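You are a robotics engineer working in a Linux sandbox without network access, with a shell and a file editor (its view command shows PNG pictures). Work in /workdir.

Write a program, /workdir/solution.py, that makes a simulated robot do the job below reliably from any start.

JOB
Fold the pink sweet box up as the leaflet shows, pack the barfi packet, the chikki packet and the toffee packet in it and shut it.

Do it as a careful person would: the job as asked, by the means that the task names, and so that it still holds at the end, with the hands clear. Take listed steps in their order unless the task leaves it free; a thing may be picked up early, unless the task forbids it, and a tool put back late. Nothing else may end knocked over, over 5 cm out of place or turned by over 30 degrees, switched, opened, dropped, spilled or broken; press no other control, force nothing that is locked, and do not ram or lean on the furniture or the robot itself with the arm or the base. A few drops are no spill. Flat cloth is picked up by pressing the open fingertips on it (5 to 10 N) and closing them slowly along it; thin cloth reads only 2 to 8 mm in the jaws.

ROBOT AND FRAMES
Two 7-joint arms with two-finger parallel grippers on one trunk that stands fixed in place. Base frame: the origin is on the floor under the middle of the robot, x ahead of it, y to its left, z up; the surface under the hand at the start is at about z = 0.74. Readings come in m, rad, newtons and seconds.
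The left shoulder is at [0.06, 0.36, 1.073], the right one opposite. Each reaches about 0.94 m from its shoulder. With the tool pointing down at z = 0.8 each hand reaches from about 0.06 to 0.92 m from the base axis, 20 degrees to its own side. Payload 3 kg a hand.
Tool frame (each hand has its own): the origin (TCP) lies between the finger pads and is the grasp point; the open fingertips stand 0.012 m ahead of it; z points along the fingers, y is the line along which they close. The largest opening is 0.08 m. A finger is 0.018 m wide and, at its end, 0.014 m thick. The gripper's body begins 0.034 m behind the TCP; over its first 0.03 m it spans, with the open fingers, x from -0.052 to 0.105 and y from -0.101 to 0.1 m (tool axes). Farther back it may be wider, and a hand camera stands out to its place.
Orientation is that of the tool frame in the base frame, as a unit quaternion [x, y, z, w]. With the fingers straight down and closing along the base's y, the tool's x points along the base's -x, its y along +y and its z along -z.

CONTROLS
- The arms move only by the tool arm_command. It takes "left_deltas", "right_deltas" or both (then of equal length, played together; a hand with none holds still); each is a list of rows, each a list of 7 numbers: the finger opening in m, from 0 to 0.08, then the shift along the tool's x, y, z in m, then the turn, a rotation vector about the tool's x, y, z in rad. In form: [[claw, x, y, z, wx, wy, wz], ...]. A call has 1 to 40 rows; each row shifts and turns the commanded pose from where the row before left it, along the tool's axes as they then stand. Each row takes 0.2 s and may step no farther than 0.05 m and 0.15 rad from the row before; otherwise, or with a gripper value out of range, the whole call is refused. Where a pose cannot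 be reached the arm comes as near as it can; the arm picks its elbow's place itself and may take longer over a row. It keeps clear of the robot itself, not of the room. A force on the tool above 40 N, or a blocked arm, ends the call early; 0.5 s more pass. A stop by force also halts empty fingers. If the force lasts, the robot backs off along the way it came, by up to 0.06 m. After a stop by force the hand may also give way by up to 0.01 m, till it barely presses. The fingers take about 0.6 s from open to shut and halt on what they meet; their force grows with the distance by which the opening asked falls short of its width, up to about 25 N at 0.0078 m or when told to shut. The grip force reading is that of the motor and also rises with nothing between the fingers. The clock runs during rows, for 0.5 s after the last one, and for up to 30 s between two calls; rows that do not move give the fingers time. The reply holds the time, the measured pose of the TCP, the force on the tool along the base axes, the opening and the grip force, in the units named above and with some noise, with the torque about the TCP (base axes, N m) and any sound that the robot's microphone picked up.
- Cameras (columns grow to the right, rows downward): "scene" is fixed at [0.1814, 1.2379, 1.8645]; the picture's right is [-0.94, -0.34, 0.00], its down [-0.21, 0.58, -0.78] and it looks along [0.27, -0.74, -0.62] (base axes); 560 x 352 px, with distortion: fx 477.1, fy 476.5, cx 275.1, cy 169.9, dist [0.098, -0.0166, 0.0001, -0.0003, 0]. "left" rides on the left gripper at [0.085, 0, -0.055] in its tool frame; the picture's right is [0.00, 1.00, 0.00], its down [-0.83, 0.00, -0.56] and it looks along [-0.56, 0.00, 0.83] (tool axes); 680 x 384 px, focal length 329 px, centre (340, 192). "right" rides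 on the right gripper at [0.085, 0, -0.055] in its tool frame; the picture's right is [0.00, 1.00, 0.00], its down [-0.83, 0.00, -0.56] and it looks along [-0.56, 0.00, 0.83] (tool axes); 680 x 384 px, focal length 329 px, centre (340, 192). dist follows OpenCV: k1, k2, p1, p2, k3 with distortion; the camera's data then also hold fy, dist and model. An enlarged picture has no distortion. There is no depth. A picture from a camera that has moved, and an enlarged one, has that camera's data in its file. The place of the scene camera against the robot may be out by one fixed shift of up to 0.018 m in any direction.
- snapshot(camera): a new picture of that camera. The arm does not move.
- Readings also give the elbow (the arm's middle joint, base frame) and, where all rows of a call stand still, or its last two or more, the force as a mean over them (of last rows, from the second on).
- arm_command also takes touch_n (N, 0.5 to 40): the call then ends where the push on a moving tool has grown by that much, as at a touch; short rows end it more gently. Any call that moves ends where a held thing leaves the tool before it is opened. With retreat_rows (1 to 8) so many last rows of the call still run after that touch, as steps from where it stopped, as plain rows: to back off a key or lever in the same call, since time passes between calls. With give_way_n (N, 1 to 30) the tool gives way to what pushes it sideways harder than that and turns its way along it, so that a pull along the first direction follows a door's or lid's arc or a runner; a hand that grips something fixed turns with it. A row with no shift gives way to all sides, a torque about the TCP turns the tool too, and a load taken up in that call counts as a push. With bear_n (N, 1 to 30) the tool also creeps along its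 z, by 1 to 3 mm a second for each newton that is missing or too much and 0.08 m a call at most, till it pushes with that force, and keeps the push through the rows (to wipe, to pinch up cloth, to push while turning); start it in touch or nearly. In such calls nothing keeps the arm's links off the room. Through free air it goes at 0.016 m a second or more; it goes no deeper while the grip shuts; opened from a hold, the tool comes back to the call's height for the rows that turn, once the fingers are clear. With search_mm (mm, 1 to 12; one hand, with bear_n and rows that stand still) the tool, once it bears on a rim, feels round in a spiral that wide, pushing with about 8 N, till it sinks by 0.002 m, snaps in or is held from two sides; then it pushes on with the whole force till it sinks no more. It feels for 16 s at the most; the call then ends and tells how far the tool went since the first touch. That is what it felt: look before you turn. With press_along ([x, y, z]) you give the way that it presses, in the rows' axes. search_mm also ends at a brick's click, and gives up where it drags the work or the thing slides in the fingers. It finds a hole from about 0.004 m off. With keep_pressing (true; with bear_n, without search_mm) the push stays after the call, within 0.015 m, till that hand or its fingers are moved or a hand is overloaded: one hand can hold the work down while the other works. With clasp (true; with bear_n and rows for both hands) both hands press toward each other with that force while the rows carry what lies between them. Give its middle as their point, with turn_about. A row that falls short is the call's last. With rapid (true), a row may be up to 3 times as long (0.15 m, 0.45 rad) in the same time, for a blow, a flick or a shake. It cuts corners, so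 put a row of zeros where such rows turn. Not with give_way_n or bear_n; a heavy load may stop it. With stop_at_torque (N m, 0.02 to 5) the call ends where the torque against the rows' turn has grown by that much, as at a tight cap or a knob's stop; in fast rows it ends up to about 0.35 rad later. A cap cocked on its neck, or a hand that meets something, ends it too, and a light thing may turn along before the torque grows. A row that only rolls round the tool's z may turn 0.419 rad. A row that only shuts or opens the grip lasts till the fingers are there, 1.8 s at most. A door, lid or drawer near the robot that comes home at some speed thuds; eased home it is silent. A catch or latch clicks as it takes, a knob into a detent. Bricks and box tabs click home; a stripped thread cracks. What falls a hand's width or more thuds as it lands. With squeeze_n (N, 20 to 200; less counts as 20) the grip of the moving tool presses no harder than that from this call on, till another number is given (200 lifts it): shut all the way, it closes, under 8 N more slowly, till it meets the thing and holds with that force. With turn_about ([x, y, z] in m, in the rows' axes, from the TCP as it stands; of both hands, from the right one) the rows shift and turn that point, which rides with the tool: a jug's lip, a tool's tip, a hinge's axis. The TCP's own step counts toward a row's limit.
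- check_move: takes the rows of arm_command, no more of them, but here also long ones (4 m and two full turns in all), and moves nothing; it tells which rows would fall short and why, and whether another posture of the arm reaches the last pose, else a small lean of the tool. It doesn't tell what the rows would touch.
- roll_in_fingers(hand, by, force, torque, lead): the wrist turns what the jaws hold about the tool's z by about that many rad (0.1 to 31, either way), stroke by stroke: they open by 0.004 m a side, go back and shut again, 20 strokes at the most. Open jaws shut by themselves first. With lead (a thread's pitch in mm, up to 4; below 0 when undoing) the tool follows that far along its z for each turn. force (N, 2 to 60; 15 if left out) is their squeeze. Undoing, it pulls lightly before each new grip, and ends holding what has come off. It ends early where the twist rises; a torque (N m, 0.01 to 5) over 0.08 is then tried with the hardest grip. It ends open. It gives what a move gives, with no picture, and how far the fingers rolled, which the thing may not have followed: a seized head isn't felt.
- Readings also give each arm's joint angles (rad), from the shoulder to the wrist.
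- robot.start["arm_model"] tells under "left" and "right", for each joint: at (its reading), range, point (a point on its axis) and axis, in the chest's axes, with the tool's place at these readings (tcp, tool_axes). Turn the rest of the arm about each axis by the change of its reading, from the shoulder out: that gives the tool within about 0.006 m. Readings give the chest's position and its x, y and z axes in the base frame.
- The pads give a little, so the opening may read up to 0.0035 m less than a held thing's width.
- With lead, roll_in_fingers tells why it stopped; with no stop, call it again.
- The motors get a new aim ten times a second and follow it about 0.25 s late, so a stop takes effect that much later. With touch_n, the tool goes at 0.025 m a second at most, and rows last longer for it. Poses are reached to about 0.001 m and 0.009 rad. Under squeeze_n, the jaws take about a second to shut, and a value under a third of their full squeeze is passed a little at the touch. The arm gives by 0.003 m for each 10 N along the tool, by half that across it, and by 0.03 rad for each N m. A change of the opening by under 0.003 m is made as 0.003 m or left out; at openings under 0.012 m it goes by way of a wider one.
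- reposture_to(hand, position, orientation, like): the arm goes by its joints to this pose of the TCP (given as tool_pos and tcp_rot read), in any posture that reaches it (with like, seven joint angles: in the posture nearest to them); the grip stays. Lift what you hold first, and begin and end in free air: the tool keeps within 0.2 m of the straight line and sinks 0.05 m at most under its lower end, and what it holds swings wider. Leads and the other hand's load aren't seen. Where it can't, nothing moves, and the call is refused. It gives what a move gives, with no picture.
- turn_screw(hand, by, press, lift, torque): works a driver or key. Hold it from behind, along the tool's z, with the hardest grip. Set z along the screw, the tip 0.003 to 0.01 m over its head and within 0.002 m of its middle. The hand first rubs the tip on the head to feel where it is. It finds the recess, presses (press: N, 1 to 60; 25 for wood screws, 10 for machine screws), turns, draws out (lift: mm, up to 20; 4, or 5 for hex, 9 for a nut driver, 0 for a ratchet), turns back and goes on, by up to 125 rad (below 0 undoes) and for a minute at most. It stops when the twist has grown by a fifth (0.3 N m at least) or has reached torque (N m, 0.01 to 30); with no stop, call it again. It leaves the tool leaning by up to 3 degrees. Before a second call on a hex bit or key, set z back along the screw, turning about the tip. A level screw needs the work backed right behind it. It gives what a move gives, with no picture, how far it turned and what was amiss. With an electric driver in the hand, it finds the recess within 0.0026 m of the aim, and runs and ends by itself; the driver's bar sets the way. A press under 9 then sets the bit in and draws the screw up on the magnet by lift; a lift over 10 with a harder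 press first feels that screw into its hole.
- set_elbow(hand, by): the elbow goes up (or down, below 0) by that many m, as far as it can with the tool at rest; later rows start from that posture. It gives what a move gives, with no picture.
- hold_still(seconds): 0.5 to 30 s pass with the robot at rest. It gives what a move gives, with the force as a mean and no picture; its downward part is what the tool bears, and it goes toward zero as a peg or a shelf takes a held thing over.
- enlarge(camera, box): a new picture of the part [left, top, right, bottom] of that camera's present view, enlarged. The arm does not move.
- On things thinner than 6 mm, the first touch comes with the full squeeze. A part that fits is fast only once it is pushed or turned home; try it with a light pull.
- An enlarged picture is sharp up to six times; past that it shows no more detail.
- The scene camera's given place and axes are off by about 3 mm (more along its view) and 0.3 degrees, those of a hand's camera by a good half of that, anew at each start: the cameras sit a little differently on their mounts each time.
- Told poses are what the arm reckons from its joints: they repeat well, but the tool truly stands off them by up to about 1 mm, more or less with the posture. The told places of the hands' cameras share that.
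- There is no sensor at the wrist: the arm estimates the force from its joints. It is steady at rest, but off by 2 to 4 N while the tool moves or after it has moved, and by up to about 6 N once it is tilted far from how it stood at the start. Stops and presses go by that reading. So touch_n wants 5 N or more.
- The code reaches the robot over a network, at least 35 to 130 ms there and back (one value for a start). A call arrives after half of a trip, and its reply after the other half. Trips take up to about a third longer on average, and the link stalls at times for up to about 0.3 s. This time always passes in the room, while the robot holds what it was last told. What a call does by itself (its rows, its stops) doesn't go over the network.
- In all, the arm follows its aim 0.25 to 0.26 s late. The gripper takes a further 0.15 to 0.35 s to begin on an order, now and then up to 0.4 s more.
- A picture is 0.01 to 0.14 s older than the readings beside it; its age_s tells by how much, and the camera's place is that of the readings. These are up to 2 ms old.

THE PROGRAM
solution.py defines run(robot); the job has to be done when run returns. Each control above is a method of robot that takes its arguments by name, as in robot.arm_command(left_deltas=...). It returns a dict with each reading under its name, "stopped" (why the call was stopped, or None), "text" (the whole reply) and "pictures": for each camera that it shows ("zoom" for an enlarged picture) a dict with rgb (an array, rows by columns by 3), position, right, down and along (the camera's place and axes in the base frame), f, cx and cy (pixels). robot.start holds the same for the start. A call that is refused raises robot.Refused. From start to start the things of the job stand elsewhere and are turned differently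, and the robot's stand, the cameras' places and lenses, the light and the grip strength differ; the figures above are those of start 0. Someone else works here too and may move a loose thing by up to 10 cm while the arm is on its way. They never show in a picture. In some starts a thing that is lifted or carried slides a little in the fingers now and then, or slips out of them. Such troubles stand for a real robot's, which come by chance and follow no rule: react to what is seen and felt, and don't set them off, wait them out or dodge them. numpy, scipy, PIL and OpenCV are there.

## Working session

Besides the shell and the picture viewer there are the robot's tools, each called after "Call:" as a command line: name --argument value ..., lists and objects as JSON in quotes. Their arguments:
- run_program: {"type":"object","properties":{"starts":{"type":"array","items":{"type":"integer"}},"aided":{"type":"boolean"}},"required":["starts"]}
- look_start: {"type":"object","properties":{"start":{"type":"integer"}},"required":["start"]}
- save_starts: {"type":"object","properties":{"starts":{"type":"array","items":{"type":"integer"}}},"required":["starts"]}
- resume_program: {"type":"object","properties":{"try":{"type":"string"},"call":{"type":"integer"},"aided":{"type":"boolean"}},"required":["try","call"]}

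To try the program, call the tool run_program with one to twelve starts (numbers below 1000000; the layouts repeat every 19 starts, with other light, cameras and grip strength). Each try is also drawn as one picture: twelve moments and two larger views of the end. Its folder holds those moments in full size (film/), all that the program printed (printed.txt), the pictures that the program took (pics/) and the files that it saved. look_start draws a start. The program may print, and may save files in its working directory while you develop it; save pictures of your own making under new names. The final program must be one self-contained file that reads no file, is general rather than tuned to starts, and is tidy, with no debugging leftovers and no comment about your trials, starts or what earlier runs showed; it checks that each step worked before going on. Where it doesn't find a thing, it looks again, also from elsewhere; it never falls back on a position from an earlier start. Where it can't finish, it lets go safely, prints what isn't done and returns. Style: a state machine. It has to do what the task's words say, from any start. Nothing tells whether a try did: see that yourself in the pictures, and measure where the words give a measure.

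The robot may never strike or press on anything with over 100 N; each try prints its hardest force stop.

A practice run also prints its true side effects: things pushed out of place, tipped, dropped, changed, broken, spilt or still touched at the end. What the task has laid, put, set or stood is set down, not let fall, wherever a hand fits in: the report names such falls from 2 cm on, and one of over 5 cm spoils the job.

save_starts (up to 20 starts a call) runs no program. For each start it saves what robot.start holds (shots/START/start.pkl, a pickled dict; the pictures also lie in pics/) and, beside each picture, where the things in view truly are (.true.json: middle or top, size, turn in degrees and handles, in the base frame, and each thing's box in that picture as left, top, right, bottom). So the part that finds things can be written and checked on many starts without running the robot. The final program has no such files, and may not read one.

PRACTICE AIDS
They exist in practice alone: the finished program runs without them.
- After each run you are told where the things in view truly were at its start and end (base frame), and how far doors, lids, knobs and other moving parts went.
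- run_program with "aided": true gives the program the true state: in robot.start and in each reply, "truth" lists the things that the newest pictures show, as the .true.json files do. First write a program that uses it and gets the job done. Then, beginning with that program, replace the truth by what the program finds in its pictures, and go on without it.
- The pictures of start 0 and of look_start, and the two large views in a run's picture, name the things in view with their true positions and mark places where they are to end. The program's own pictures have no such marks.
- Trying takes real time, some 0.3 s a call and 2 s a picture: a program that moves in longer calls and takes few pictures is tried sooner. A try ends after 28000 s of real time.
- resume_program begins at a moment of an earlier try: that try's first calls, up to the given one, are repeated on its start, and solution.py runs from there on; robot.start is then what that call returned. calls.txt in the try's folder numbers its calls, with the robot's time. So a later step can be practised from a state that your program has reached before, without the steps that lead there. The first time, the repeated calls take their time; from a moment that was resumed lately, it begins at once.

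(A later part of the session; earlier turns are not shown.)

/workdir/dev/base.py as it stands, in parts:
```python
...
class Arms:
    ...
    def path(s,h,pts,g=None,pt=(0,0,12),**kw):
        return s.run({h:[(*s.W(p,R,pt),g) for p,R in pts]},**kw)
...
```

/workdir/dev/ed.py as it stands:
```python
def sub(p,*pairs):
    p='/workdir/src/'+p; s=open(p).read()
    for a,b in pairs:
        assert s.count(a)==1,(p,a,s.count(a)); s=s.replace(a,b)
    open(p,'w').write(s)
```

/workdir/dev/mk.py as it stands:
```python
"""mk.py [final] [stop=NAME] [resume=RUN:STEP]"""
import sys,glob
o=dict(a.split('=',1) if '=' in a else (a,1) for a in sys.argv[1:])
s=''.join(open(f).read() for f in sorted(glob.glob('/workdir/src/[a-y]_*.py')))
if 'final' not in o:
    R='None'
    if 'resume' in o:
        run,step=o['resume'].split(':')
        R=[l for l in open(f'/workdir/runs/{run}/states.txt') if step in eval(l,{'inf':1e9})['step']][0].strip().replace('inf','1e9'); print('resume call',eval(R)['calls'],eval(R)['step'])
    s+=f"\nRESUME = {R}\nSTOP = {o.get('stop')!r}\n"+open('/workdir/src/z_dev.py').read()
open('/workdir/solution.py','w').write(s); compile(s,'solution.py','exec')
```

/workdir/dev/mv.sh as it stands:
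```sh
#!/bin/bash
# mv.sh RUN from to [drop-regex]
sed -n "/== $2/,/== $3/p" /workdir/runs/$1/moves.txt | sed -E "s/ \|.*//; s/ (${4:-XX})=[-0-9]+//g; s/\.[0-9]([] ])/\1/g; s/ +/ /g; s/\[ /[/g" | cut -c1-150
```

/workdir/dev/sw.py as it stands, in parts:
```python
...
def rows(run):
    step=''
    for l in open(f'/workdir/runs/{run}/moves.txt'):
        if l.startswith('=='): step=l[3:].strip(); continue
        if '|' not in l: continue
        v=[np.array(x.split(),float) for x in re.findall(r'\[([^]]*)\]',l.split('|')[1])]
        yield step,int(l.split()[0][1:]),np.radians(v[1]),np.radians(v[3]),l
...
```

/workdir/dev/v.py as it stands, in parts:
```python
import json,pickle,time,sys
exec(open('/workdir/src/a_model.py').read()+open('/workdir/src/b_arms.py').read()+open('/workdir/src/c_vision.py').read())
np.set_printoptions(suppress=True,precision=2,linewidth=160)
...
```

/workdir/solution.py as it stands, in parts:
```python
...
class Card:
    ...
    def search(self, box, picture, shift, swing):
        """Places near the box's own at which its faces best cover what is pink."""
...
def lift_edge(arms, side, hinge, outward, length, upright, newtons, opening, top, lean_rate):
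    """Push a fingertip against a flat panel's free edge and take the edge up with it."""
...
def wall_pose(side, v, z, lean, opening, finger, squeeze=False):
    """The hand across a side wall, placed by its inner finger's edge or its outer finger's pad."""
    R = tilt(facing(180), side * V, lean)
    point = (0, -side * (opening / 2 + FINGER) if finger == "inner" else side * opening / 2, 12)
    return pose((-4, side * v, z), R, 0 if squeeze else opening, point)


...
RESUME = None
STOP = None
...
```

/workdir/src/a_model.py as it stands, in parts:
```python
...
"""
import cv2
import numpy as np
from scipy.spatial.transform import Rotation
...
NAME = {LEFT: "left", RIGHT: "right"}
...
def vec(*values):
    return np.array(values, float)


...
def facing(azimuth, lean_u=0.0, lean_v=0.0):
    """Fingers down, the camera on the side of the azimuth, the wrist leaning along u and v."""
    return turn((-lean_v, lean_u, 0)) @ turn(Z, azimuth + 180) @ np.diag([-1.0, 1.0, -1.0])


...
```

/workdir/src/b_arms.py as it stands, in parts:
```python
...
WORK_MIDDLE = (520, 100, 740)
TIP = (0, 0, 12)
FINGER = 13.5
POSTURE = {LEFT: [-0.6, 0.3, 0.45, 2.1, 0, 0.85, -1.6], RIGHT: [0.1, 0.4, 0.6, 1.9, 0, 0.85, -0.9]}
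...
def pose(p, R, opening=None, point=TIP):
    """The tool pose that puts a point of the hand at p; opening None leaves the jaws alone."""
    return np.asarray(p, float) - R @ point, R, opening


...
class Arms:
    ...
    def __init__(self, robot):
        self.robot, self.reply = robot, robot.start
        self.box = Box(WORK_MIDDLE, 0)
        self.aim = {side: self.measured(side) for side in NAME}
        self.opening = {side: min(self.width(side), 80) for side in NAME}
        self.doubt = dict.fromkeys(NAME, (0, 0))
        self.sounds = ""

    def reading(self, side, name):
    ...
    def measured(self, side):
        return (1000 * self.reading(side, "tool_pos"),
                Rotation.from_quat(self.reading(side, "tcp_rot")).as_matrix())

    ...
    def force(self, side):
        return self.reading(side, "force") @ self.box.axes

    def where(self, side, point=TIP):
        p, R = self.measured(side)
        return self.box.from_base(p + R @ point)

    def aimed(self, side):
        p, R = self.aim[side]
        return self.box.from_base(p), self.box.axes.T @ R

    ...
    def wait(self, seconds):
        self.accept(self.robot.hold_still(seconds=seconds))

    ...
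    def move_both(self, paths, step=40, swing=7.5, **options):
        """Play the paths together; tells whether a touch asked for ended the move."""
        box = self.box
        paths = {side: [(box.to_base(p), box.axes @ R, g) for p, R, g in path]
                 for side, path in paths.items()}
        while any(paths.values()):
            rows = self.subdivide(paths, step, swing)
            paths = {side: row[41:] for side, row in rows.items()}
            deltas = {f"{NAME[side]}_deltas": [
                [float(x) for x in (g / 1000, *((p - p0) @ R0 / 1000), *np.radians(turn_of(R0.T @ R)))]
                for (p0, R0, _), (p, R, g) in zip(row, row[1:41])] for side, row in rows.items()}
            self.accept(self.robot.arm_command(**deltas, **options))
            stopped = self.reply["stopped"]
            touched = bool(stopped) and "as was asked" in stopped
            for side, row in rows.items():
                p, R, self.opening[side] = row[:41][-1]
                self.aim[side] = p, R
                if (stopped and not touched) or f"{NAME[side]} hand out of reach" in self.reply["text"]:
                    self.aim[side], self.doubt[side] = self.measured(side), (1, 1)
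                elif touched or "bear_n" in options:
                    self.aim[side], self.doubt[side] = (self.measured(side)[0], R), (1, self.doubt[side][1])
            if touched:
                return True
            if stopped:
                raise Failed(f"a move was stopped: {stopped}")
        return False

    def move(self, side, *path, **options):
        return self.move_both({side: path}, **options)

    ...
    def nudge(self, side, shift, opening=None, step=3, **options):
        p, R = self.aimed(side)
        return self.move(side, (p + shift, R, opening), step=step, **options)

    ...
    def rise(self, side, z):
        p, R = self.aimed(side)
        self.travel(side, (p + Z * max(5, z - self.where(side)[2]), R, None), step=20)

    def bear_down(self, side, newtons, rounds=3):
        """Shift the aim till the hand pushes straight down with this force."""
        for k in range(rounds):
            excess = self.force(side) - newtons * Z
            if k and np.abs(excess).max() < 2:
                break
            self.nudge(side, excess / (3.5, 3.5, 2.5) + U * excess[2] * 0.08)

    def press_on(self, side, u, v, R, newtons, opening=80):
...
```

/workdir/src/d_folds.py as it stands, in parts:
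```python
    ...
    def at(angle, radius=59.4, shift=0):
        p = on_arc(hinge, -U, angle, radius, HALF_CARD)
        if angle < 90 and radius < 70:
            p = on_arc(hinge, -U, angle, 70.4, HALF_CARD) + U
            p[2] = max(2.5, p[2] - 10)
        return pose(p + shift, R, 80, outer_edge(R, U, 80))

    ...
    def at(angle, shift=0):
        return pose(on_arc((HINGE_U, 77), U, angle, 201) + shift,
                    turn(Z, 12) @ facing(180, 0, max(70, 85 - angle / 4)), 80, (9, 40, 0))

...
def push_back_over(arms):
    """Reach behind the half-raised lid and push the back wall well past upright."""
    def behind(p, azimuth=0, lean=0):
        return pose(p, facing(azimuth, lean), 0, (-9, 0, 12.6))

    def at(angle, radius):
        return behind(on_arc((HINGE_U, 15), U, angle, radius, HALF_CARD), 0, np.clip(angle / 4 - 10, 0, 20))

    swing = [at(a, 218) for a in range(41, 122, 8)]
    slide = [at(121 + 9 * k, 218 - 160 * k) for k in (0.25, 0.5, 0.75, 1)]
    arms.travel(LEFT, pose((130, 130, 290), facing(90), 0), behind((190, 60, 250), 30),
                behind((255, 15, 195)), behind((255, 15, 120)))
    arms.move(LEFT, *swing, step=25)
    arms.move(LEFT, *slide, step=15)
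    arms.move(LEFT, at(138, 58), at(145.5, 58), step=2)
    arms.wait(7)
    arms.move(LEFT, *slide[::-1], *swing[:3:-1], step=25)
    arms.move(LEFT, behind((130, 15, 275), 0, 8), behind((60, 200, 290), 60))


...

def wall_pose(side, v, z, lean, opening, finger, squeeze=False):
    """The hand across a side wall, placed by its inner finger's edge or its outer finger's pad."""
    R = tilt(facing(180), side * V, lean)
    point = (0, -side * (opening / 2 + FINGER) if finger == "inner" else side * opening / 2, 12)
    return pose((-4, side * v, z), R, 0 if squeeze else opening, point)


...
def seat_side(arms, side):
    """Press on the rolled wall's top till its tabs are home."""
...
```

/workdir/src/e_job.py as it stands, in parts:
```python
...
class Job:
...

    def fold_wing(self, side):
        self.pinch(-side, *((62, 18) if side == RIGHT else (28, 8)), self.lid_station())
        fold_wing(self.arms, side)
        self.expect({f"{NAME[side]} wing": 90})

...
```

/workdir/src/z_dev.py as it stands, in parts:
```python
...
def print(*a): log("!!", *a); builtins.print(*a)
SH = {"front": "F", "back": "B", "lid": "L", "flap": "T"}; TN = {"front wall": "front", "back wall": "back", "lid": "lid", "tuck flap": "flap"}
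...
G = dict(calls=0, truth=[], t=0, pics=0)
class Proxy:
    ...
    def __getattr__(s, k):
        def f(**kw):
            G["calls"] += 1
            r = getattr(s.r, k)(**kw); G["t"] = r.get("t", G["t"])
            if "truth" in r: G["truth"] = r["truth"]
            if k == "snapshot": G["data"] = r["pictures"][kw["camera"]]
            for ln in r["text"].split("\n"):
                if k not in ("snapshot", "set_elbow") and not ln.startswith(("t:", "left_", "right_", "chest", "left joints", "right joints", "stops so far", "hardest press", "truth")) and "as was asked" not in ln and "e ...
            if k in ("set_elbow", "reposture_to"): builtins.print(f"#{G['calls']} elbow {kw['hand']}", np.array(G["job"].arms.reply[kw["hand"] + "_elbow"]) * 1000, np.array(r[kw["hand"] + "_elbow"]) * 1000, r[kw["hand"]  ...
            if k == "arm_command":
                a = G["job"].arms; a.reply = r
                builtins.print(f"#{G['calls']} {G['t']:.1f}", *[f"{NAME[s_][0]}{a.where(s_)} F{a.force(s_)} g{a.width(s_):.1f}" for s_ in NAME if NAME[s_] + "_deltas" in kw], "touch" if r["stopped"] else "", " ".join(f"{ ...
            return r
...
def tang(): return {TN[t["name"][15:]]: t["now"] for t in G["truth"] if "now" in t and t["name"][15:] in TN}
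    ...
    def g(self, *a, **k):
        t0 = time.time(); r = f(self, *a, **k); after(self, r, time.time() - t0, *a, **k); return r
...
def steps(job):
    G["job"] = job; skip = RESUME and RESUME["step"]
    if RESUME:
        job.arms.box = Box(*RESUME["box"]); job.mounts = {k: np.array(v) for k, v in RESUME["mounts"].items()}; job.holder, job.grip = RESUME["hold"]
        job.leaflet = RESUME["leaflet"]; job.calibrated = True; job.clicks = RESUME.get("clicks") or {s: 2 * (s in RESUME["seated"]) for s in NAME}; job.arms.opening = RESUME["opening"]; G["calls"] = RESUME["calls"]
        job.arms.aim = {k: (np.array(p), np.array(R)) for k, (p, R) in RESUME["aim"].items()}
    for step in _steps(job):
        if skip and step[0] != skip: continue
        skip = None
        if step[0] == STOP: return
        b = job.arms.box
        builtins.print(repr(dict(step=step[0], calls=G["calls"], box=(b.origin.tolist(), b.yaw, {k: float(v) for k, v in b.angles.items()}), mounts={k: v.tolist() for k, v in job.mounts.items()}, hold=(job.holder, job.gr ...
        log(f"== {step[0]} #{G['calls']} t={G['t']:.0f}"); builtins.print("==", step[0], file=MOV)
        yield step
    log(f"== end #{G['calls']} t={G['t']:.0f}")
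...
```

```bash
cd /workdir && dev/mv.sh 041_start4 "roll the right" "fold the right wing" 'F|L|T|r[fb]e|l[fb]e|l[oti]|B' | sed 's/true.*//' | grep -E "^#... ... r\[[-0-9. ]+ -(7|8|9)[0-9]\.? " | sed -n 1,34p | cut -c1-75; sed -n '/== roll the right/,/== fold the right wing/p' runs/041_start4/log.txt | cut -c1-150 | tail -5
```

```text
#287 499 r[-4. -74 71. ] F[-0 -2 -1] g65 rt=62 ri=9 ro=86 
#288 501 r[-3 -83. 38] F[1 0 2] g28 ri=55 ro=90 rt=99 
#289 502 r[-3 -83 37. ] F[-1 1 7] g21 ri=62 ro=90 rt=99 
#290 503 r[-3 -85 37] F[1 7 6] g19 ri=66 ro=89 rt=96 
#291 504 r[-3 -85 37] F[-0. 6 9] g19 ri=67 ro=89 rt=96 
#292 505 r[-3 -85 37] F[-1 4 13] g19 ri=67 ro=89 rt=96 
#293 506 r[-3 -85 37] F[-3 3 17] g19 ri=68 ro=89 rt=95 
#294 507 r[-3 -85 37] F[-3 2 17] g19 ri=68 ro=89 rt=95 
#295 508 r[-3 -85 37] F[-1 -1 16] g17 ri=79 ro=90 rt=87 
#296 509 r[-3 -85 37] F[-3 -3 20. ] g17 ri=80 ro=90 rt=85 
#297 510 r[-3 -85 37] F[-6 -5 23] g17 ri=82 ro=90 rt=84 
#298 511 r[-3. -85 37] F[-5. -4 25] g16 ri=86 ro=90 rt=81 
#299 514 r[-2 -87 30. ] F[2 -0 13. ] g12 ri=104 ro=90 rt=71 
#300 515 r[-2 -87 28] F[0 -2 14] g12 ri=104 ro=90 rt=71 
#301 516 r[-2 -87 28] F[-0 -4. 18] g12 ri=105 ro=90 rt=70 
#302 517 r[-2 -87 28] F[-2 -5 22] g13 ri=105 ro=90 rt=70 
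#303 517 r[-2 -87 28] F[-3 -7. 25] g13 ri=105 ro=90 rt=70 
#304 518 r[-2 -88. 28] F[-3 -7 26] g12 ri=106 ro=90 rt=70 
#305 521 r[-2 -87 28] F[-4 -6 23] g11 ri=108 ro=90 rt=70 
#306 523 r[-4 -89 30] F[0 0 0. ] g23 ri=108 ro=90 rt=70 
#308 525 r[-4 -90 110] F[1 0 -0] g23 rt=70 ri=108 ro=90 
#309 527 r[-2 -88 110] F[0 -1 -1] g0 rt=70 ri=108 ro=90 
#310 528 r[-2 -87 79] F[-0 0 1] g0 rt=70 ri=108 ro=90 
#311 529 r[-2 -88. 75] F[0 -0 2] g0 rt=70 ri=108 ro=90 
#312 530 r[-2 -87 75] F[-0 -1 6] g0 rt=70 ri=108 ro=90 
#313 531 r[-2 -87 75] F[-1 -2 10. ] g0 rt=69 ri=108 ro=90 
#314 531 r[-2 -87. 75] F[-3 -4 14] g0 rt=69 ri=108 ro=90 
#315 532 r[-2 -87. 75] F[-5 -6 17] g0 rt=70 ri=108 ro=90 
#323 546 r[-2 -87 109] F[0 -0 0] g0 rt=70 ri=107 ro=90 
#324 548 r[-3 -87 79] F[1 -0 0] g0 rt=70 ri=107 ro=90 
#325 548 r[-2 -87 75] F[0 -0 2] g0 rt=70 ri=107 ro=90 
#326 549 r[-3. -87 75] F[-0 -1 5] g0 rt=70 ri=107 ro=90 
#327 550 r[-3. -87 75] F[-1 -2. 9] g0 rt=69 ri=107 ro=90 
#328 551 r[-3. -87 75] F[-4 -3 13] g0 rt=69 ri=107 ro=90 
  look#321r 0.85 at [583.9 264.4] -0.1 true[-0.7 -0.3] 0.1 B=90 lt=90/85 li=90/95 
  look#332r 0.83 at [584.  264.3] -0.1 true[-0.7  0.4] 0.1 B=89 lt=90/85 li=90/95 ro=90 rt=90 ri=90 
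  look#335r 0.85 at [584.1 264.7] -0.1 true[-0.5  0.1] 0.2 B=90 lt=90/85 li=90/95 
  look#347r 0.84 at [583.9 264.3] -0.1 true[-0.5 -0.2] -0.1 B=90 lt=90/85 li=90/95 ro=90 rt=90 ri=90 
== fold the right wing #347 t=576
```

```bash
cd /workdir && python3 - <<'E'
import sys; sys.path.insert(0,'dev')
from ed import sub
# several resume states in one dev build
s=open('dev/mk.py').read()
a=s.index("        run,step=o['resume']"); b=s.index("    s+=f")
s=s[:a]+"""        R=[]
        for spec in o['resume'].split(','):
            run,step=spec.split(':')
            R.append([l for l in open(f'/workdir/runs/{run}/states.txt') if step in eval(l,{'inf':1e9})['step']][0].strip().replace('inf','1e9')); print(run,'call',eval(R[-1])['calls'],eval(R[-1])['step'])
        R='['+','.join(R)+']'
"""+s[b:]
s=s.replace("open('/workdir/solution.py','w')","if 'extra' in o: s+=open(o['extra']).read()\nopen('/workdir/solution.py','w')")
open('dev/mk.py','w').write(s)
sub('z_dev.py',('''    G["job"] = job; skip = RESUME and RESUME["step"]
''','''    global RESUME
    if RESUME: RESUME = min(RESUME, key=lambda r: sum(np.linalg.norm(job.arms.measured(k)[0] - r["aim"][k][0]) for k in NAME) + 1000 * abs(r.get("t", 0) - job.robot.start["t"]) * ("t" in r) + (0 if "t" in r else 1000 * abs(TT[r["calls"], round(r["box"][1], 3)] - job.robot.start["t"])))
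    G["job"] = job; skip = RESUME and RESUME["step"]
    if RESUME: G["t"] = job.robot.start["t"]
'''),('repr(dict(step=step[0], calls','repr(dict(t=G["t"], step=step[0], calls'),
('''        if step[0] == STOP: return
''','''        if step[0] == STOP or (STOP == "next" and step[0] != RESUME["step"]): return
'''),
('f"{SH[n]}={v:.0f}" for n, v in tang().items() if abs(v) > 1.5)','f"{SH[n]}={v:.1f}" for n, v in sorted(tang().items()) if abs(v) > 1.5)'))
sub('z_dev.py',(' + 1000 * abs(r.get("t", 0) - job.robot.start["t"]) * ("t" in r) + (0 if "t" in r else 1000 * abs(TT[r["calls"], round(r["box"][1], 3)] - job.robot.start["t"]))',' + 100 * abs(r["t"] - job.robot.start["t"])'))
# give the old state files their times
import re,glob
for d in glob.glob('runs/04*')+glob.glob('runs/03[89]*'):
    try: L=open(d+'/states.txt').read().splitlines(); T=re.findall(r'== (.*) #\d+ t=(\d+)',open(d+'/log.txt').read())
    except FileNotFoundError: continue
    T=dict(T); out=[]
    for l in L:
        e=eval(l,{'inf':1e9}); e.setdefault('t',float(T[e['step']])); out.append(repr(e))
    open(d+'/states.txt','w').write('\n'.join(out)+'\n')

sub('b_arms.py',('''            stopped = self.reply["stopped"]
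            touched = bool(stopped) and "as was asked" in stopped
            for side, row in rows.items():
''','''            stopped = self.reply["stopped"] or ""
            touched = "as was asked" in stopped
            if "left the tool" in stopped and not self.carrying:
                done = int(re.search(r"row (\\d+)", stopped)[1])
                paths = {side: row[done:] for side, row in rows.items()}
                for side, row in rows.items():
                    self.aim[side], self.opening[side] = self.measured(side), row[done][2]
                    self.doubt[side] = 1, 1
                continue
            for side, row in rows.items():
'''),('''        self.sounds = ""
''','''        self.sounds, self.carrying = "", False
'''))
sub('a_model.py',('import cv2\n','import re\n\nimport cv2\n'))
E
cat > dev/x_roll.py <<'E'

def roll_side(arms, side):
    lift_edge(arms, side, (0, 167 * side), side * V, 72.3, facing(180), 8, 65, 64, 0.35)
    arms.move(side, *[wall_pose(side, 250, z, 0, 65, "inner") for z in (30, 5)], step=10)
    arms.move(side, *[wall_pose(side, *row, 65, "inner") for row in (
        (236, 5, 0), (231, 13, 0), (226, 28, 4))], step=5)
    arms.move(side, *[wall_pose(side, *row, 65, "inner") for row in (
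        (217, 50, 10), (204, 71, 17), (185, 90, 25), (159, 105, 33), (128, 112, 40), (98, 108, 45))], step=8)
    W = lambda *rows, **k: arms.move(side, *[wall_pose(side, *row, "outer") for row in rows], **k)
    W((125, 43, 45, 65), (110, 45, 45, 70), (98, 45, 45, 80), step=8)
    W((98, 36, 38, 80), (98, 26, 33, 80), step=8)
    for k in range(7):
        W((98 - 0.9 * k, 19 - 1.7 * k, 32, 80), step=3)
        if np.linalg.norm(arms.force(side)) > 20: break
    v, z = 98 - 0.9 * k, 19 - 1.7 * k
    W((v, z + 4, 26, 64), step=3)
    W((v, z + 7.5, 19, 50), step=3)
    W((v + 1, z + 10, 12, 38), step=3)
    arms.wait(3)
    W((v + 1, z + 10.5, 12, 38), step=3)
    W((96, 32, 6, 30), step=3)
    W((96, 34, 0, 22), step=3)
    arms.move(side, wall_pose(side, 95, 34, 0, 9.5, "outer", squeeze=True), step=3)
    def G9(z, g): p, R, _ = wall_pose(side, 95, z, 0, 9.7, "outer"); arms.move(side, (p, R, g), step=3)
    G9(33.5, 9)
    z = 33
    for newtons in (14, 21, 28):
        while arms.force(side)[2] < newtons and z > 14:
            z -= 2.5
            G9(z, 9)
        if arms.sounds.count("click") > 1:
            break
        G9(z - 0.5, 0)
        G9(z, 9)
    arms.move(side, wall_pose(side, 102, 30, 0, 24, "outer"))
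    arms.wait(0.5)
    arms.rise(side, 110)
TRIES = 1
E
python3 dev/mk.py stop=next "resume=041_start3:roll the left,041_start9:roll the left,041_start4:roll the right" extra=dev/x_roll.py
cat > dev/rl.sh <<'E'
#!/bin/bash
# rl.sh RUN l|r [from to]: the roll in detail
python3 - "$@" <<'P'
import sys,re
run,s=sys.argv[1:3]; lo,hi=(int(x) for x in (sys.argv[3:5] or (0,9999)))
log=open(f'/workdir/runs/{run}/log.txt').read()
for l in open(f'/workdir/runs/{run}/moves.txt'):
    m=re.match(r'#(\d+) (\S+) '+s+r'\[(.*?)\] F\[(.*?)\] g(\S+)',l)
    if not m or not lo<=int(m[1])<=hi: continue
    p=[float(x) for x in m[3].split()]; F=[float(x) for x in m[4].split()]
    if abs(p[1])>115 or p[2]>112 or f'{s}t=' not in l: continue
    A=dict(re.findall(r' (\w+)=([-.\d]+)',l.split('|')[0])); o,t,i=(float(A.get(s+k,'nan')) for k in 'oti')
    print(m[1],f'v{abs(p[1]):.1f} z{p[2]:.1f} F{F[0]:.0f},{F[1]:.0f},{F[2]:.0f} g{m[5]} o{o:.0f} t{t:.0f} sum{o+t+i-90:.1f}','B'+A.get('B','')[:2],*[x[:20] for x in re.findall(f'>> #{m[1]} (.*)',log)])
P
E
chmod +x dev/rl.sh
```

```text
041_start3 call 208 roll the left wall
041_start9 call 204 roll the left wall
041_start4 call 254 roll the right wall
```

Call:
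resume_program --try "041_start3" --call 208 --aided true

```text
start 3: the program ran to its end; ended at 473 s after 66 calls; force stops 0; side effects: none; picture: runs/042_start3/film.png
truly, at the start (base frame, m): pink sweet box middle [0.527, 0.127, 0.741], turned -86.0 degrees; barfi packet middle [0.584, -0.203, 0.758], turned -175.0 degrees; pink sweet box inside top [0.531, 0.127, 0.743], turned -86.0 degrees; chikki packet middle [0.592, -0.288, 0.758], turned -175.0 degrees; toffee packet middle [0.599, -0.372, 0.758], turned -175.0 degrees; pink sweet box back wall middle [0.617, 0.133, 0.741], turned to -0.0 degrees (shut 90.0, open 0.0); pink sweet box lid middle [0.704, 0.139, 0.741], turned to -0.0 degrees (shut 90.0, open 0.0); pink sweet box left back ear middle [0.608, 0.247, 0.741], turned to 0.0 degrees (shut 90.0, open 0.0); pink sweet box left lid wing middle [0.697, 0.247, 0.741], turned to 0.0 degrees (shut 90.0, open 0.0); sweets board middle [0.592, -0.288, 0.745], turned -175.0 degrees; pink sweet box tuck flap middle [0.788, 0.144, 0.741], turned to -0.0 degrees (shut 90.0, open 0.0); pink sweet box right lid wing middle [0.711, 0.031, 0.741], turned to 0.0 degrees (shut 90.0, open 0.0); pink sweet box right back ear middle [0.622, 0.019, 0.741], turned to 0.0 degrees (shut 90.0, open 0.0); pink sweet box left outer wall middle [0.519, 0.256, 0.741], turned to -0.0 degrees (shut 90.0, open 0.0); pink sweet box left wall top middle [0.516, 0.295, 0.741], turned to 0.0 degrees (shut 90.0, open 0.0); sweet box leaflet middle [0.941, 0.141, 0.873], turned -85.0 degrees
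truly, at the end (base frame, m): pink sweet box middle [0.584, 0.18, 0.741], turned -90.0 degrees; barfi packet middle [0.584, -0.203, 0.758], turned -175.0 degrees; pink sweet box inside top [0.588, 0.18, 0.743], turned -90.0 degrees; chikki packet middle [0.592, -0.288, 0.758], turned -175.0 degrees; toffee packet middle [0.599, -0.372, 0.758], turned -175.0 degrees; pink sweet box left lid wing middle [0.662, 0.288, 0.862], turned to 1.4 degrees (shut 90.0, open 0.0); pink sweet box right lid wing middle [0.664, 0.072, 0.862], turned to -1.4 degrees (shut 90.0, open 0.0); pink sweet box left inner wall middle [0.584, 0.285, 0.816], turned to 76.6 degrees (shut 90.0, open 0.0); pink sweet box left wall top middle [0.583, 0.318, 0.801], turned to 32.2 degrees (shut 90.0, open 0.0); pink sweet box tuck flap middle [0.68, 0.18, 0.945], turned to 0.7 degrees (shut 90.0, open 0.0); pink sweet box left outer wall middle [0.583, 0.295, 0.769], turned to 51.4 degrees (shut 90.0, open 0.0); pink sweet box right back ear middle [0.622, 0.087, 0.78], turned to 83.4 degrees (shut 90.0, open 0.0); pink sweet box left back ear middle [0.621, 0.272, 0.78], turned to 83.7 degrees (shut 90.0, open 0.0); pink sweet box right front ear middle [0.549, 0.089, 0.778], turned to 88.4 degrees (shut 90.0, open 0.0); pink sweet box left front ear middle [0.549, 0.271, 0.778], turned to 87.7 degrees (shut 90.0, open 0.0); pink sweet box right inner wall middle [0.584, -0.026, 0.742], turned to 0.1 degrees (shut 90.0, open 0.0)
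truly, parts that move: pink sweet box back wall turns from 90 (shut) to 0 (open) degrees: -0 at the start, -0 to 141.7 on the way, 77.7 at the end; pink sweet box lid turns from 90 (shut) to 0 (open) degrees: -0 at the start, -0.3 to 9.1 on the way, 0.8 at the end; pink sweet box left back ear turns from 90 (shut) to 0 (open) degrees: 0 at the start, -11.5 to 145.4 on the way, 83.7 at the end; pink sweet box left lid wing turns from 90 (shut) to 0 (open) degrees: 0 at the start, -1.1 to 7.7 on the way, 1.4 at the end; pink sweet box tuck flap turns from 90 (shut) to 0 (open) degrees: -0 at the start, -0 to 2.1 on the way, 0.7 at the end; pink sweet box right lid wing turns from 90 (shut) to 0 (open) degrees: 0 at the start, -1.5 to 0 on the way, -1.4 at the end; pink sweet box right back ear turns from 90 (shut) to 0 (open) degrees: 0 at the start, -11.5 to 145.8 on the way, 83.4 at the end; pink sweet box left outer wall turns from 90 (shut) to 0 (open) degrees: -0 at the start, -0 to 90.4 on the way, 51.4 at the end
Not done: roll the left wall and what follows.
```

```bash
cd /workdir && dev/rl.sh $(ls runs | tail -1) l
```

```text
225 v70.2 z72.9 F0,-1,0 g80.0 o82 t10 sum69.9 B80
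226 v64.7 z47.9 F-1,-2,0 g80.0 o87 t14 sum99.2 B80
227 v64.7 z42.4 F0,-1,4 g80.0 o88 t14 sum104.9 B80
228 v63.8 z42.1 F-1,-1,9 g80.0 o89 t14 sum105.1 B80
229 v62.9 z42.1 F-1,-1,14 g80.0 o90 t13 sum105.4 B80
230 v62.5 z42.0 F-4,-1,17 g80.0 o90 t13 sum105.6 B80
231 v62.1 z41.9 F-4,1,23 g80.0 o90 t13 sum106.0 B80
232 v66.7 z38.7 F-6,-2,21 g64.0 o90 t16 sum118.0 B80
233 v72.2 z36.0 F-5,-1,18 g50.2 o90 t17 sum131.8 B79
234 v77.4 z33.9 F-4,-1,18 g38.2 o90 t17 sum144.9 B79
236 v77.3 z33.9 F-4,0,18 g38.2 o90 t17 sum144.9 B79
237 v79.8 z33.8 F0,-5,1 g30.7 o90 t20 sum152.0 B79
238 v83.4 z33.1 F-0,-6,1 g22.3 o90 t33 sum161.0 B80
239 v89.4 z33.3 F1,-4,2 g8.6 o90 t56 sum179.7 B80 stopped in row 1 (le
240 v89.4 z33.6 F0,-4,2 g8.6 o90 t57 sum179.9 B80
241 v89.3 z33.4 F-0,-4,2 g9.7 o90 t55 sum178.3 B80
242 v89.6 z33.1 F-1,-3,3 g8.8 o90 t58 sum179.9 B80 stopped in row 1 (le
243 v89.5 z33.1 F1,-3,7 g8.8 o90 t58 sum179.9 B80
244 v89.4 z33.0 F-2,-3,13 g8.8 o90 t58 sum180.0 B80
245 v89.4 z33.0 F-6,-2,21 g8.8 o90 t59 sum179.9 B80
246 v89.5 z33.0 F-5,-2,20 g8.8 o90 t59 sum180.0 B80
247 v89.5 z30.2 F-3,-3,14 g9.0 o90 t61 sum180.0 B80
248 v89.6 z30.0 F-5,-2,17 g9.2 o90 t63 sum179.9 B80
249 v89.6 z29.9 F-7,-2,22 g9.2 o90 t63 sum180.0 B80
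250 v89.0 z29.8 F-11,-2,26 g9.0 o90 t63 sum180.0 B80
251 v89.1 z29.6 F-5,-2,22 g9.2 o90 t66 sum179.9 B80
252 v89.1 z29.5 F-8,-2,28 g9.2 o90 t66 sum180.0 B81
253 v89.0 z29.5 F-8,-2,31 g9.0 o90 t67 sum180.0 B81
254 v88.8 z29.2 F-5,-3,24 g9.2 o90 t70 sum180.0 B81
255 v89.9 z30.0 F0,-2,1 g24.4 o90 t63 sum169.5 B81
257 v90.5 z109.3 F-0,-1,-2 g24.4 o52 t36 sum74.3 B
258 v88.0 z110.8 F-1,-1,-1 g0.0 o52 t36 sum74.2 B
259 v87.4 z79.4 F0,-2,0 g0.0 o51 t38 sum77.0 B79
260 v86.7 z78.2 F-0,-3,7 g0.0 o51 t38 sum77.2 B79
261 v86.5 z77.7 F-3,-4,11 g0.0 o52 t36 sum77.7 B79
262 v86.2 z77.2 F-4,-4,14 g0.0 o52 t35 sum78.1 B79
263 v85.7 z76.8 F-5,-5,17 g0.0 o52 t34 sum78.7 B79
264 v85.2 z76.2 F-8,-6,22 g0.0 o53 t32 sum79.1 B79
```

```bash
cd /workdir && python3 - <<'E'
s=open('dev/x_roll.py').read()
a=s.index("    W((98, 36, 38, 80)"); b=s.index("    W((96, 32, 6, 30)")
s=s[:a]+'''    W((98, 36, 40, 80), (99, 26, 35, 80), (101, 20, 33, 80), step=8)
    v, z = 101, 20
    for k in range(14):
        F = arms.force(side)
        if F[2] < 10: z -= 1.5
        if F[2] > 4 and F[1] * side < 14: v -= 1.5
        W((v, z, 33, 80 - 3 * max(0, k - 7)), step=3)
    W((v, z + 4, 26, 56), step=3)
    W((v, z + 7.5, 19, 46), step=3)
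    arms.wait(3)
    W((v + 1, z + 10, 12, 38), step=3)
'''+s[b:]
s=s.replace("G9(33.5, 9)","G9(33.5, 10.5)").replace("G9(z, 9)","G9(z, 10.5)")
s=s.replace("TRIES = 1","TRIES = 1\ndef seat_side(arms, side): pass")
open('dev/x_roll.py','w').write(s)
E
python3 dev/mk.py stop=next "resume=041_start3:roll the left,041_start9:roll the left,041_start4:roll the right" extra=dev/x_roll.py >/dev/null
```

```text
(no output)
```

Call:
resume_program --try "041_start3" --call 208 --aided true

```text
start 3: the program ran to its end; ended at 477 s after 65 calls; force stops 0; side effects: none; picture: runs/043_start3/film.png
truly, at the start (base frame, m): pink sweet box middle [0.527, 0.127, 0.741], turned -86.0 degrees; barfi packet middle [0.584, -0.203, 0.758], turned -175.0 degrees; pink sweet box inside top [0.531, 0.127, 0.743], turned -86.0 degrees; chikki packet middle [0.592, -0.288, 0.758], turned -175.0 degrees; toffee packet middle [0.599, -0.372, 0.758], turned -175.0 degrees; pink sweet box back wall middle [0.617, 0.133, 0.741], turned to -0.0 degrees (shut 90.0, open 0.0); pink sweet box lid middle [0.704, 0.139, 0.741], turned to -0.0 degrees (shut 90.0, open 0.0); pink sweet box left back ear middle [0.608, 0.247, 0.741], turned to 0.0 degrees (shut 90.0, open 0.0); pink sweet box left lid wing middle [0.697, 0.247, 0.741], turned to 0.0 degrees (shut 90.0, open 0.0); sweets board middle [0.592, -0.288, 0.745], turned -175.0 degrees; pink sweet box tuck flap middle [0.788, 0.144, 0.741], turned to -0.0 degrees (shut 90.0, open 0.0); pink sweet box right lid wing middle [0.711, 0.031, 0.741], turned to 0.0 degrees (shut 90.0, open 0.0); pink sweet box right back ear middle [0.622, 0.019, 0.741], turned to 0.0 degrees (shut 90.0, open 0.0); pink sweet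 box left outer wall middle [0.519, 0.256, 0.741], turned to -0.0 degrees (shut 90.0, open 0.0); pink sweet box left wall top middle [0.516, 0.295, 0.741], turned to 0.0 degrees (shut 90.0, open 0.0); sweet box leaflet middle [0.941, 0.141, 0.873], turned -85.0 degrees
truly, at the end (base frame, m): pink sweet box middle [0.584, 0.175, 0.741], turned -90.0 degrees; barfi packet middle [0.584, -0.203, 0.758], turned -175.0 degrees; pink sweet box inside top [0.588, 0.175, 0.743], turned -90.0 degrees; chikki packet middle [0.592, -0.288, 0.758], turned -175.0 degrees; toffee packet middle [0.599, -0.372, 0.758], turned -175.0 degrees; pink sweet box right lid wing middle [0.641, 0.066, 0.864], turned to -1.4 degrees (shut 90.0, open 0.0); pink sweet box left lid wing middle [0.642, 0.283, 0.864], turned to 1.4 degrees (shut 90.0, open 0.0); pink sweet box left wall top middle [0.584, 0.265, 0.813], turned to 88.3 degrees (shut 90.0, open 0.0); pink sweet box tuck flap middle [0.643, 0.175, 0.949], turned to 0.7 degrees (shut 90.0, open 0.0); pink sweet box left outer wall middle [0.584, 0.269, 0.777], turned to 89.6 degrees (shut 90.0, open 0.0); pink sweet box right back ear middle [0.614, 0.082, 0.776], turned to 83.4 degrees (shut 90.0, open 0.0); pink sweet box left inner wall middle [0.584, 0.261, 0.778], turned to 91.1 degrees (shut 90.0, open 0.0); pink sweet box left back ear middle [0.615, 0.265, 0.776], turned to 89.5 degrees (shut 90.0, open 0.0); pink sweet box left front ear middle [0.554, 0.265, 0.776], turned to 89.5 degrees (shut 90.0, open 0.0); pink sweet box lid middle [0.641, 0.175, 0.865], turned to 0.6 degrees (shut 90.0, open 0.0); pink sweet box right front ear middle [0.553, 0.085, 0.776], turned to 88.4 degrees (shut 90.0, open 0.0)
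truly, parts that move: pink sweet box back wall turns from 90 (shut) to 0 (open) degrees: -0 at the start, -0 to 88 on the way, 88 at the end; pink sweet box lid turns from 90 (shut) to 0 (open) degrees: -0 at the start, -0 to 1.3 on the way, 0.6 at the end; pink sweet box left back ear turns from 90 (shut) to 0 (open) degrees: 0 at the start, 0 to 94.7 on the way, 89.5 at the end; pink sweet box left lid wing turns from 90 (shut) to 0 (open) degrees: 0 at the start, 0 to 1.5 on the way, 1.4 at the end; pink sweet box tuck flap turns from 90 (shut) to 0 (open) degrees: -0 at the start, -0 to 0.7 on the way, 0.7 at the end; pink sweet box right lid wing turns from 90 (shut) to 0 (open) degrees: 0 at the start, -1.4 to 0 on the way, -1.4 at the end; pink sweet box right back ear turns from 90 (shut) to 0 (open) degrees: 0 at the start, 0 to 83.5 on the way, 83.4 at the end; pink sweet box left outer wall turns from 90 (shut) to 0 (open) degrees: -0 at the start, -0 to 90.7 on the way, 89.6 at the end
The box is packed and shut.
```

```bash
cd /workdir && dev/rl.sh $(ls runs | tail -1) l
```

```text
224 v69.1 z73.8 F-1,-3,-0 g80.0 o86 t15 sum67.9 B79
225 v67.7 z42.9 F-1,-2,-1 g80.0 o88 t20 sum104.3 B79
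226 v67.4 z41.1 F-0,-2,-1 g80.0 o88 t20 sum106.1 B79
227 v67.7 z40.5 F-1,-3,0 g80.0 o88 t19 sum106.6 B79
228 v68.2 z40.2 F-2,-2,6 g80.0 o88 t19 sum106.9 B79
229 v66.3 z39.8 F-3,-2,8 g80.0 o89 t19 sum107.4 B79
230 v65.0 z39.7 F-4,-2,11 g80.0 o90 t19 sum107.6 B79
231 v64.9 z39.7 F-3,-0,11 g80.0 o90 t19 sum107.7 B79
232 v64.1 z39.7 F-5,3,11 g80.0 o90 t24 sum107.4 B79
233 v63.5 z39.5 F-4,4,10 g80.0 o90 t29 sum107.4 B79
234 v62.3 z38.9 F-3,3,9 g77.1 o90 t40 sum108.6 B79
235 v61.7 z38.1 F-5,1,14 g74.1 o90 t51 sum109.9 B79
236 v62.9 z37.0 F-5,4,13 g70.3 o90 t52 sum112.7 B79
237 v63.9 z36.0 F-4,6,13 g67.6 o90 t54 sum115.0 B79
238 v64.7 z35.1 F-3,9,12 g64.3 o90 t55 sum118.2 B79
239 v65.2 z34.4 F-5,11,14 g61.9 o90 t56 sum120.4 B79
240 v65.8 z33.5 F-2,-2,2 g54.0 o90 t56 sum128.2 B79 stopped in row 1 (le
241 v64.3 z32.9 F-2,6,14 g56.9 o91 t61 sum126.6 B80
242 v66.5 z31.5 F0,4,13 g46.2 o91 t66 sum137.8 B80
244 v70.8 z29.3 F1,5,12 g38.0 o91 t74 sum148.2 B80
245 v76.6 z29.8 F-0,-3,1 g30.4 o89 t72 sum154.2 B80 stopped in row 4 (le
246 v81.7 z32.5 F-0,-3,-2 g30.4 o89 t71 sum160.6 B80
247 v86.0 z33.3 F2,-3,-2 g21.8 o90 t72 sum172.6 B80
248 v87.9 z33.1 F-0,-11,-1 g9.0 o90 t68 sum180.0 B81
249 v88.4 z33.0 F-0,-9,1 g11.8 o90 t67 sum180.0 B81
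250 v88.1 z32.1 F-1,-9,5 g11.8 o90 t67 sum180.0 B81
251 v88.1 z29.9 F-1,-9,5 g11.8 o90 t67 sum180.0 B81
252 v88.0 z29.2 F-1,-8,10 g11.5 o90 t68 sum179.9 B81
253 v87.9 z29.1 F-4,-7,15 g11.5 o90 t69 sum180.0 B81
254 v87.0 z29.3 F-9,-10,19 g9.2 o90 t70 sum180.1 B81
255 v86.7 z29.1 F-1,-11,14 g11.5 o90 t72 sum180.0 B81
256 v86.7 z29.0 F-3,-11,18 g11.3 o90 t73 sum180.1 B81
257 v86.8 z28.1 F-5,-11,23 g11.1 o90 t78 sum179.9 B82
258 v86.1 z28.3 F-6,-12,23 g9.2 o90 t80 sum180.1 B82 heard: click, click
259 v85.9 z27.9 F-4,-12,22 g10.7 o90 t84 sum180.1 B87
260 v85.9 z27.1 F-8,-11,27 g10.5 o90 t90 sum179.9 B87
261 v86.0 z27.1 F-8,-11,33 g10.5 o90 t91 sum179.9 B87
262 v91.1 z29.0 F-1,-3,0 g23.7 o90 t90 sum179.7 B87
264 v91.1 z110.4 F1,0,1 g23.5 o90 t88 sum179.0 B
```

```bash
cd /workdir && for s in 1 2 3 9; do echo "-- $s"; python3 - $s <<'E'
import re,sys
out=[]
for l in open(f'/workdir/runs/041_start{sys.argv[1]}/moves.txt'):
    if l.startswith('=='):
        if 'roll the right' in l: break
        out.append('\n'+l[3:].strip()[-14:]+':'); last=None
    m=re.search(r' B=(\d+)',l)
    if m and m[1]!=last: out.append(m[1]); last=m[1]
print(' '.join(out).split('raise')[-1][-420:])
E
done; dev/mv.sh 041_start3 "fold the back wall" "right back ear" 'T|r[fb]e|l[fb]e|r[oti]|[lr]w' | sed -n 8,16p
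```

```text
-- 1

find the blank: 
te the cameras: 
the front wall: 
the front wall: 
 the back wall: 2 4 6 10 12 13 93 47 46 
 the back wall: 46 116 128 140 82 
right back ear: 82 80 79 78 92 87 84 71 69 
ight front ear: 69 
 left back ear: 69 68 69 78 92 87 84 70 67 
left front ear: 67 
 the back wall: 67 93 82 
 the left wall: 82 81 80 81 82 88
-- 2

find the blank: 
te the cameras: 
the front wall: 
the front wall: 
 the back wall: 2 3 5 10 13 93 47 46 
 the back wall: 46 116 129 140 82 
right back ear: 82 79 92 87 84 70 67 
ight front ear: 67 
 left back ear: 67 68 92 87 84 70 68 
left front ear: 68 
 the back wall: 68 92 82 
 the left wall: 82 81 80 81 80 79 78 77 78 79 80 81 80 81 82
-- 3

find the blank: 
te the cameras: 
the front wall: 
the front wall: 
 the back wall: 2 4 8 12 13 93 47 46 
 the back wall: 46 116 129 140 82 
right back ear: 82 79 78 79 93 88 85 72 68 
ight front ear: 68 
 left back ear: 68 93 88 85 71 68 
left front ear: 68 
 the back wall: 68 93 82 
 the left wall: 82 81 80 79 78 76 77 76 75 76 77 78 79
-- 9

find the blank: 
te the cameras: 
the front wall: 
the front wall: 2 
 the back wall: 2 4 7 11 13 94 48 46 
 the back wall: 46 45 116 130 140 83 
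right back ear: 82 80 79 80 93 88 86 71 69 
ight front ear: 69 
 left back ear: 69 79 92 88 85 72 69 
left front ear: 69 
 the back wall: 69 93 83 
 the left wall: 83 82 81 80 79 78 77 78 79 80 81 80 81 80 79 80 81 82 81 82 81
#91 164 r[0 -200 2] F[0 -5 21] g79 F=82 B=46 true[-0 -1] -0.2
#92 165 r[0 -200 2] F[-1 -3. 23] g79 F=82 B=46 true[-0 -1] -0.2
#93 165 r[0 -200 2] F[-0 -0 24] g79 F=82 B=46 true[-0 -1] -0.2
#94 166 l[10 200 230] F[-0 -1 -2. ] g80 F=82 B=46 true[-0 -1] -0.2
#96 171 l[263 14 121] F[1 -2 0] g0 F=82 B=46 true[0 -0] -0.1
#97 176 l[-48 15 187] F[3 -2 1. ] g0 L=7 F=82 B=116 true[0 -0] -0.1
#98 179 l[26 15 45] F[1 -0 2] g0 B=129 F=82 true[0 -0] -0.1
#99 181 l[18 15 37] F[5 0 8] g0 B=140 F=82 true[1. -0] -0.1
#101 194 l[127 15. 208] F[-0 -2 2] g0 B=82 F=82 true[0 -0] -0.0
```

```bash
cd /workdir && python3 - <<'E'
import sys; sys.path.insert(0,'dev')
from ed import sub
sub('b_arms.py',('''    def bear_down(self, side, newtons, rounds=3):
        """Shift the aim till the hand pushes straight down with this force."""
        for k in range(rounds):
            excess = self.force(side) - newtons * Z
            if k and np.abs(excess).max() < 2:
                break
            self.nudge(side, excess / (3.5, 3.5, 2.5) + U * excess[2] * 0.08)
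''','''    def yielding(self, side, force):
        """The shift of the aim that brings the force on the hand nearer to this one."""
        excess = self.force(side) - force
        return excess / (3.5, 3, 2.5) + U * excess[2] * 0.08

    def bear_down(self, side, newtons, rounds=3):
        """Shift the aim till the hand pushes straight down with this force."""
        for k in range(rounds):
            if k and np.abs(self.force(side) - newtons * Z).max() < 2:
                break
            self.nudge(side, self.yielding(side, newtons * Z))

    def palm_press(self, side, force, R):
        """One short step toward this force on the palm, which rolls to the turn R."""
        p, Q = self.aimed(side)
        shift = np.clip(self.yielding(side, force), -2.5, 2.5)
        self.move(side, pose(p + Q @ PALM + shift, R, None, PALM), step=4)
'''),('TIP = (0, 0, 12)\n','TIP, PALM = (0, 0, 12), (0, 0, -35.6)\n'))
s=open('src/d_folds.py').read()
a=s.index('def wall_pose'); b=s.index('def fold_wing')
s=s[:a]+'''def raise_side(arms, side):
    """Raise the side panel with the inner finger, then stand it up with the outer one."""
    def inner(v, z, lean=0):
        return pose((-4, side * v, z), facing(180, 0, side * lean), 65, (0, -side * (32.5 + FINGER), 12))

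    def outer(v, z, lean, opening):
        return pose((-4, side * v, z), facing(180, 0, side * lean), opening, (0, side * opening / 2, 12))

    lift_edge(arms, side, (0, 167 * side), side * V, 72.3, facing(180), 8, 65, 64, 0.35)
    arms.move(side, inner(250, 30), inner(250, 5), step=10)
    arms.move(side, inner(236, 5), inner(231, 13), inner(226, 28, 4), step=5)
    arms.move(side, inner(217, 50, 10), inner(204, 71, 17), inner(185, 90, 25), inner(159, 105, 33),
              inner(128, 112, 40), inner(98, 108, 45), step=8)
    arms.move(side, outer(125, 43, 45, 65), outer(110, 45, 45, 70), outer(98, 45, 45, 80),
              outer(99, 36, 37, 80), step=8)


def crease_wall_top(arms, side):
    """Roll the palm over the wall's narrow top, so that both of its creases give."""
    R = facing(180, 0, 28 * side)
    arms.move(side, pose((-4, 95 * side, 84), R, None, PALM), step=8)
    arms.move(side, pose((-4, 95 * side, 70), R, None, PALM), step=3, touch_n=6)
    for lean, inward, down in 6 * [(28, 4, 15)] + [(21, 3, 17), (14, 2, 18), (8, 1, 18), (3, 0, 18), (2, 0, 18)]:
        arms.palm_press(side, vec(0, inward * side, down), facing(180, 0, lean * side))
    arms.wait(4)


def seat_wall(arms, side):
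    """Pinch the double wall till its tabs are over the slots, then press them home with the palm."""
    R = facing(180)
    v = arms.where(side, PALM)[1]
    arms.move(side, pose((-4, v, 35), R), step=3)
    arms.move(side, pose((-4, 90 * side, 35), R, 24), step=2)
    for newtons in (22, 26, 30):
        arms.nudge(side, -0.5 * Z, 0)
        arms.bear_down(side, 0, rounds=2)
        arms.nudge(side, 1.5 * side * V - 0.5 * Z, 11.5)
        for _ in range(9):
            arms.palm_press(side, vec(0, -5 * side, newtons + 3), R)
            if arms.force(side)[2] > newtons:
                break
        if arms.sounds.count("click") > 1:
            break
    arms.move(side, pose(arms.where(side) + 2 * Z, R, 24))
    arms.rise(side, 110)


'''+s[b:]
open('src/d_folds.py','w').write(s)
sub('d_folds.py',('at(138, 58), at(145.5, 58), step=2)','at(138, 58), at(146, 58), at(154, 58), step=2)'))
sub('e_job.py',('''            roll_side(arms, side)
        else:
            arms.move(side, pose((-10, 180 * side, 150), facing(180), 0))
        seat_side(arms, side)
''','''            raise_side(arms, side)
            crease_wall_top(arms, side)
        else:
            arms.move(side, pose((-10, 180 * side, 150), facing(180), 40), pose((-4, 88 * side, 110), facing(180)))
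        seat_wall(arms, side)
        arms.move(side, pose((-10, 180 * side, 150), facing(180)), step=25)
'''))
E
echo "TRIES = 1" > dev/x1.py
python3 dev/mk.py stop=next "resume=041_start3:roll the left,041_start9:roll the left,041_start4:roll the right" extra=dev/x1.py >/dev/null
```

```text
(no output)
```

Call:
resume_program --try "041_start3" --call 208 --aided true

```text
start 3: the program ran to its end; ended at 476 s after 74 calls; force stops 0; side effects: none; picture: runs/044_start3/film.png
truly, at the start (base frame, m): pink sweet box middle [0.527, 0.127, 0.741], turned -86.0 degrees; barfi packet middle [0.584, -0.203, 0.758], turned -175.0 degrees; pink sweet box inside top [0.531, 0.127, 0.743], turned -86.0 degrees; chikki packet middle [0.592, -0.288, 0.758], turned -175.0 degrees; toffee packet middle [0.599, -0.372, 0.758], turned -175.0 degrees; pink sweet box back wall middle [0.617, 0.133, 0.741], turned to -0.0 degrees (shut 90.0, open 0.0); pink sweet box lid middle [0.704, 0.139, 0.741], turned to -0.0 degrees (shut 90.0, open 0.0); pink sweet box left back ear middle [0.608, 0.247, 0.741], turned to 0.0 degrees (shut 90.0, open 0.0); pink sweet box left lid wing middle [0.697, 0.247, 0.741], turned to 0.0 degrees (shut 90.0, open 0.0); sweets board middle [0.592, -0.288, 0.745], turned -175.0 degrees; pink sweet box tuck flap middle [0.788, 0.144, 0.741], turned to -0.0 degrees (shut 90.0, open 0.0); pink sweet box right lid wing middle [0.711, 0.031, 0.741], turned to 0.0 degrees (shut 90.0, open 0.0); pink sweet box right back ear middle [0.622, 0.019, 0.741], turned to 0.0 degrees (shut 90.0, open 0.0); pink sweet box left outer wall middle [0.519, 0.256, 0.741], turned to -0.0 degrees (shut 90.0, open 0.0); pink sweet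 box left wall top middle [0.516, 0.295, 0.741], turned to 0.0 degrees (shut 90.0, open 0.0); sweet box leaflet middle [0.941, 0.141, 0.873], turned -85.0 degrees
truly, at the end (base frame, m): pink sweet box middle [0.585, 0.178, 0.741], turned -90.0 degrees; barfi packet middle [0.584, -0.203, 0.758], turned -175.0 degrees; pink sweet box inside top [0.589, 0.178, 0.743], turned -90.0 degrees; chikki packet middle [0.592, -0.288, 0.758], turned -175.0 degrees; toffee packet middle [0.599, -0.372, 0.758], turned -175.0 degrees; pink sweet box right lid wing middle [0.664, 0.07, 0.862], turned to -1.4 degrees (shut 90.0, open 0.0); pink sweet box left lid wing middle [0.663, 0.287, 0.862], turned to 1.4 degrees (shut 90.0, open 0.0); pink sweet box left wall top middle [0.585, 0.316, 0.8], turned to 40.3 degrees (shut 90.0, open 0.0); pink sweet box left inner wall middle [0.585, 0.283, 0.815], turned to 70.1 degrees (shut 90.0, open 0.0); pink sweet box tuck flap middle [0.68, 0.178, 0.945], turned to 0.7 degrees (shut 90.0, open 0.0); pink sweet box right back ear middle [0.623, 0.086, 0.78], turned to 83.4 degrees (shut 90.0, open 0.0); pink sweet box left outer wall middle [0.585, 0.294, 0.769], turned to 51.3 degrees (shut 90.0, open 0.0); pink sweet box left back ear middle [0.623, 0.271, 0.78], turned to 83.7 degrees (shut 90.0, open 0.0); pink sweet box right front ear middle [0.551, 0.088, 0.778], turned to 88.4 degrees (shut 90.0, open 0.0); pink sweet box left front ear middle [0.55, 0.269, 0.778], turned to 87.7 degrees (shut 90.0, open 0.0); pink sweet box right inner wall middle [0.585, -0.028, 0.742], turned to 0.1 degrees (shut 90.0, open 0.0)
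truly, parts that move: pink sweet box back wall turns from 90 (shut) to 0 (open) degrees: -0 at the start, -0 to 81.7 on the way, 78.1 at the end; pink sweet box lid turns from 90 (shut) to 0 (open) degrees: -0 at the start, -0 to 1.3 on the way, 0.8 at the end; pink sweet box left back ear turns from 90 (shut) to 0 (open) degrees: 0 at the start, 0 to 90.3 on the way, 83.7 at the end; pink sweet box left lid wing turns from 90 (shut) to 0 (open) degrees: 0 at the start, 0 to 1.5 on the way, 1.4 at the end; pink sweet box tuck flap turns from 90 (shut) to 0 (open) degrees: -0 at the start, -0 to 0.7 on the way, 0.7 at the end; pink sweet box right lid wing turns from 90 (shut) to 0 (open) degrees: 0 at the start, -1.4 to 0 on the way, -1.4 at the end; pink sweet box right back ear turns from 90 (shut) to 0 (open) degrees: 0 at the start, 0 to 83.5 on the way, 83.4 at the end; pink sweet box left outer wall turns from 90 (shut) to 0 (open) degrees: -0 at the start, -0 to 90.4 on the way, 51.3 at the end
Not done: roll the left wall and what follows.
```

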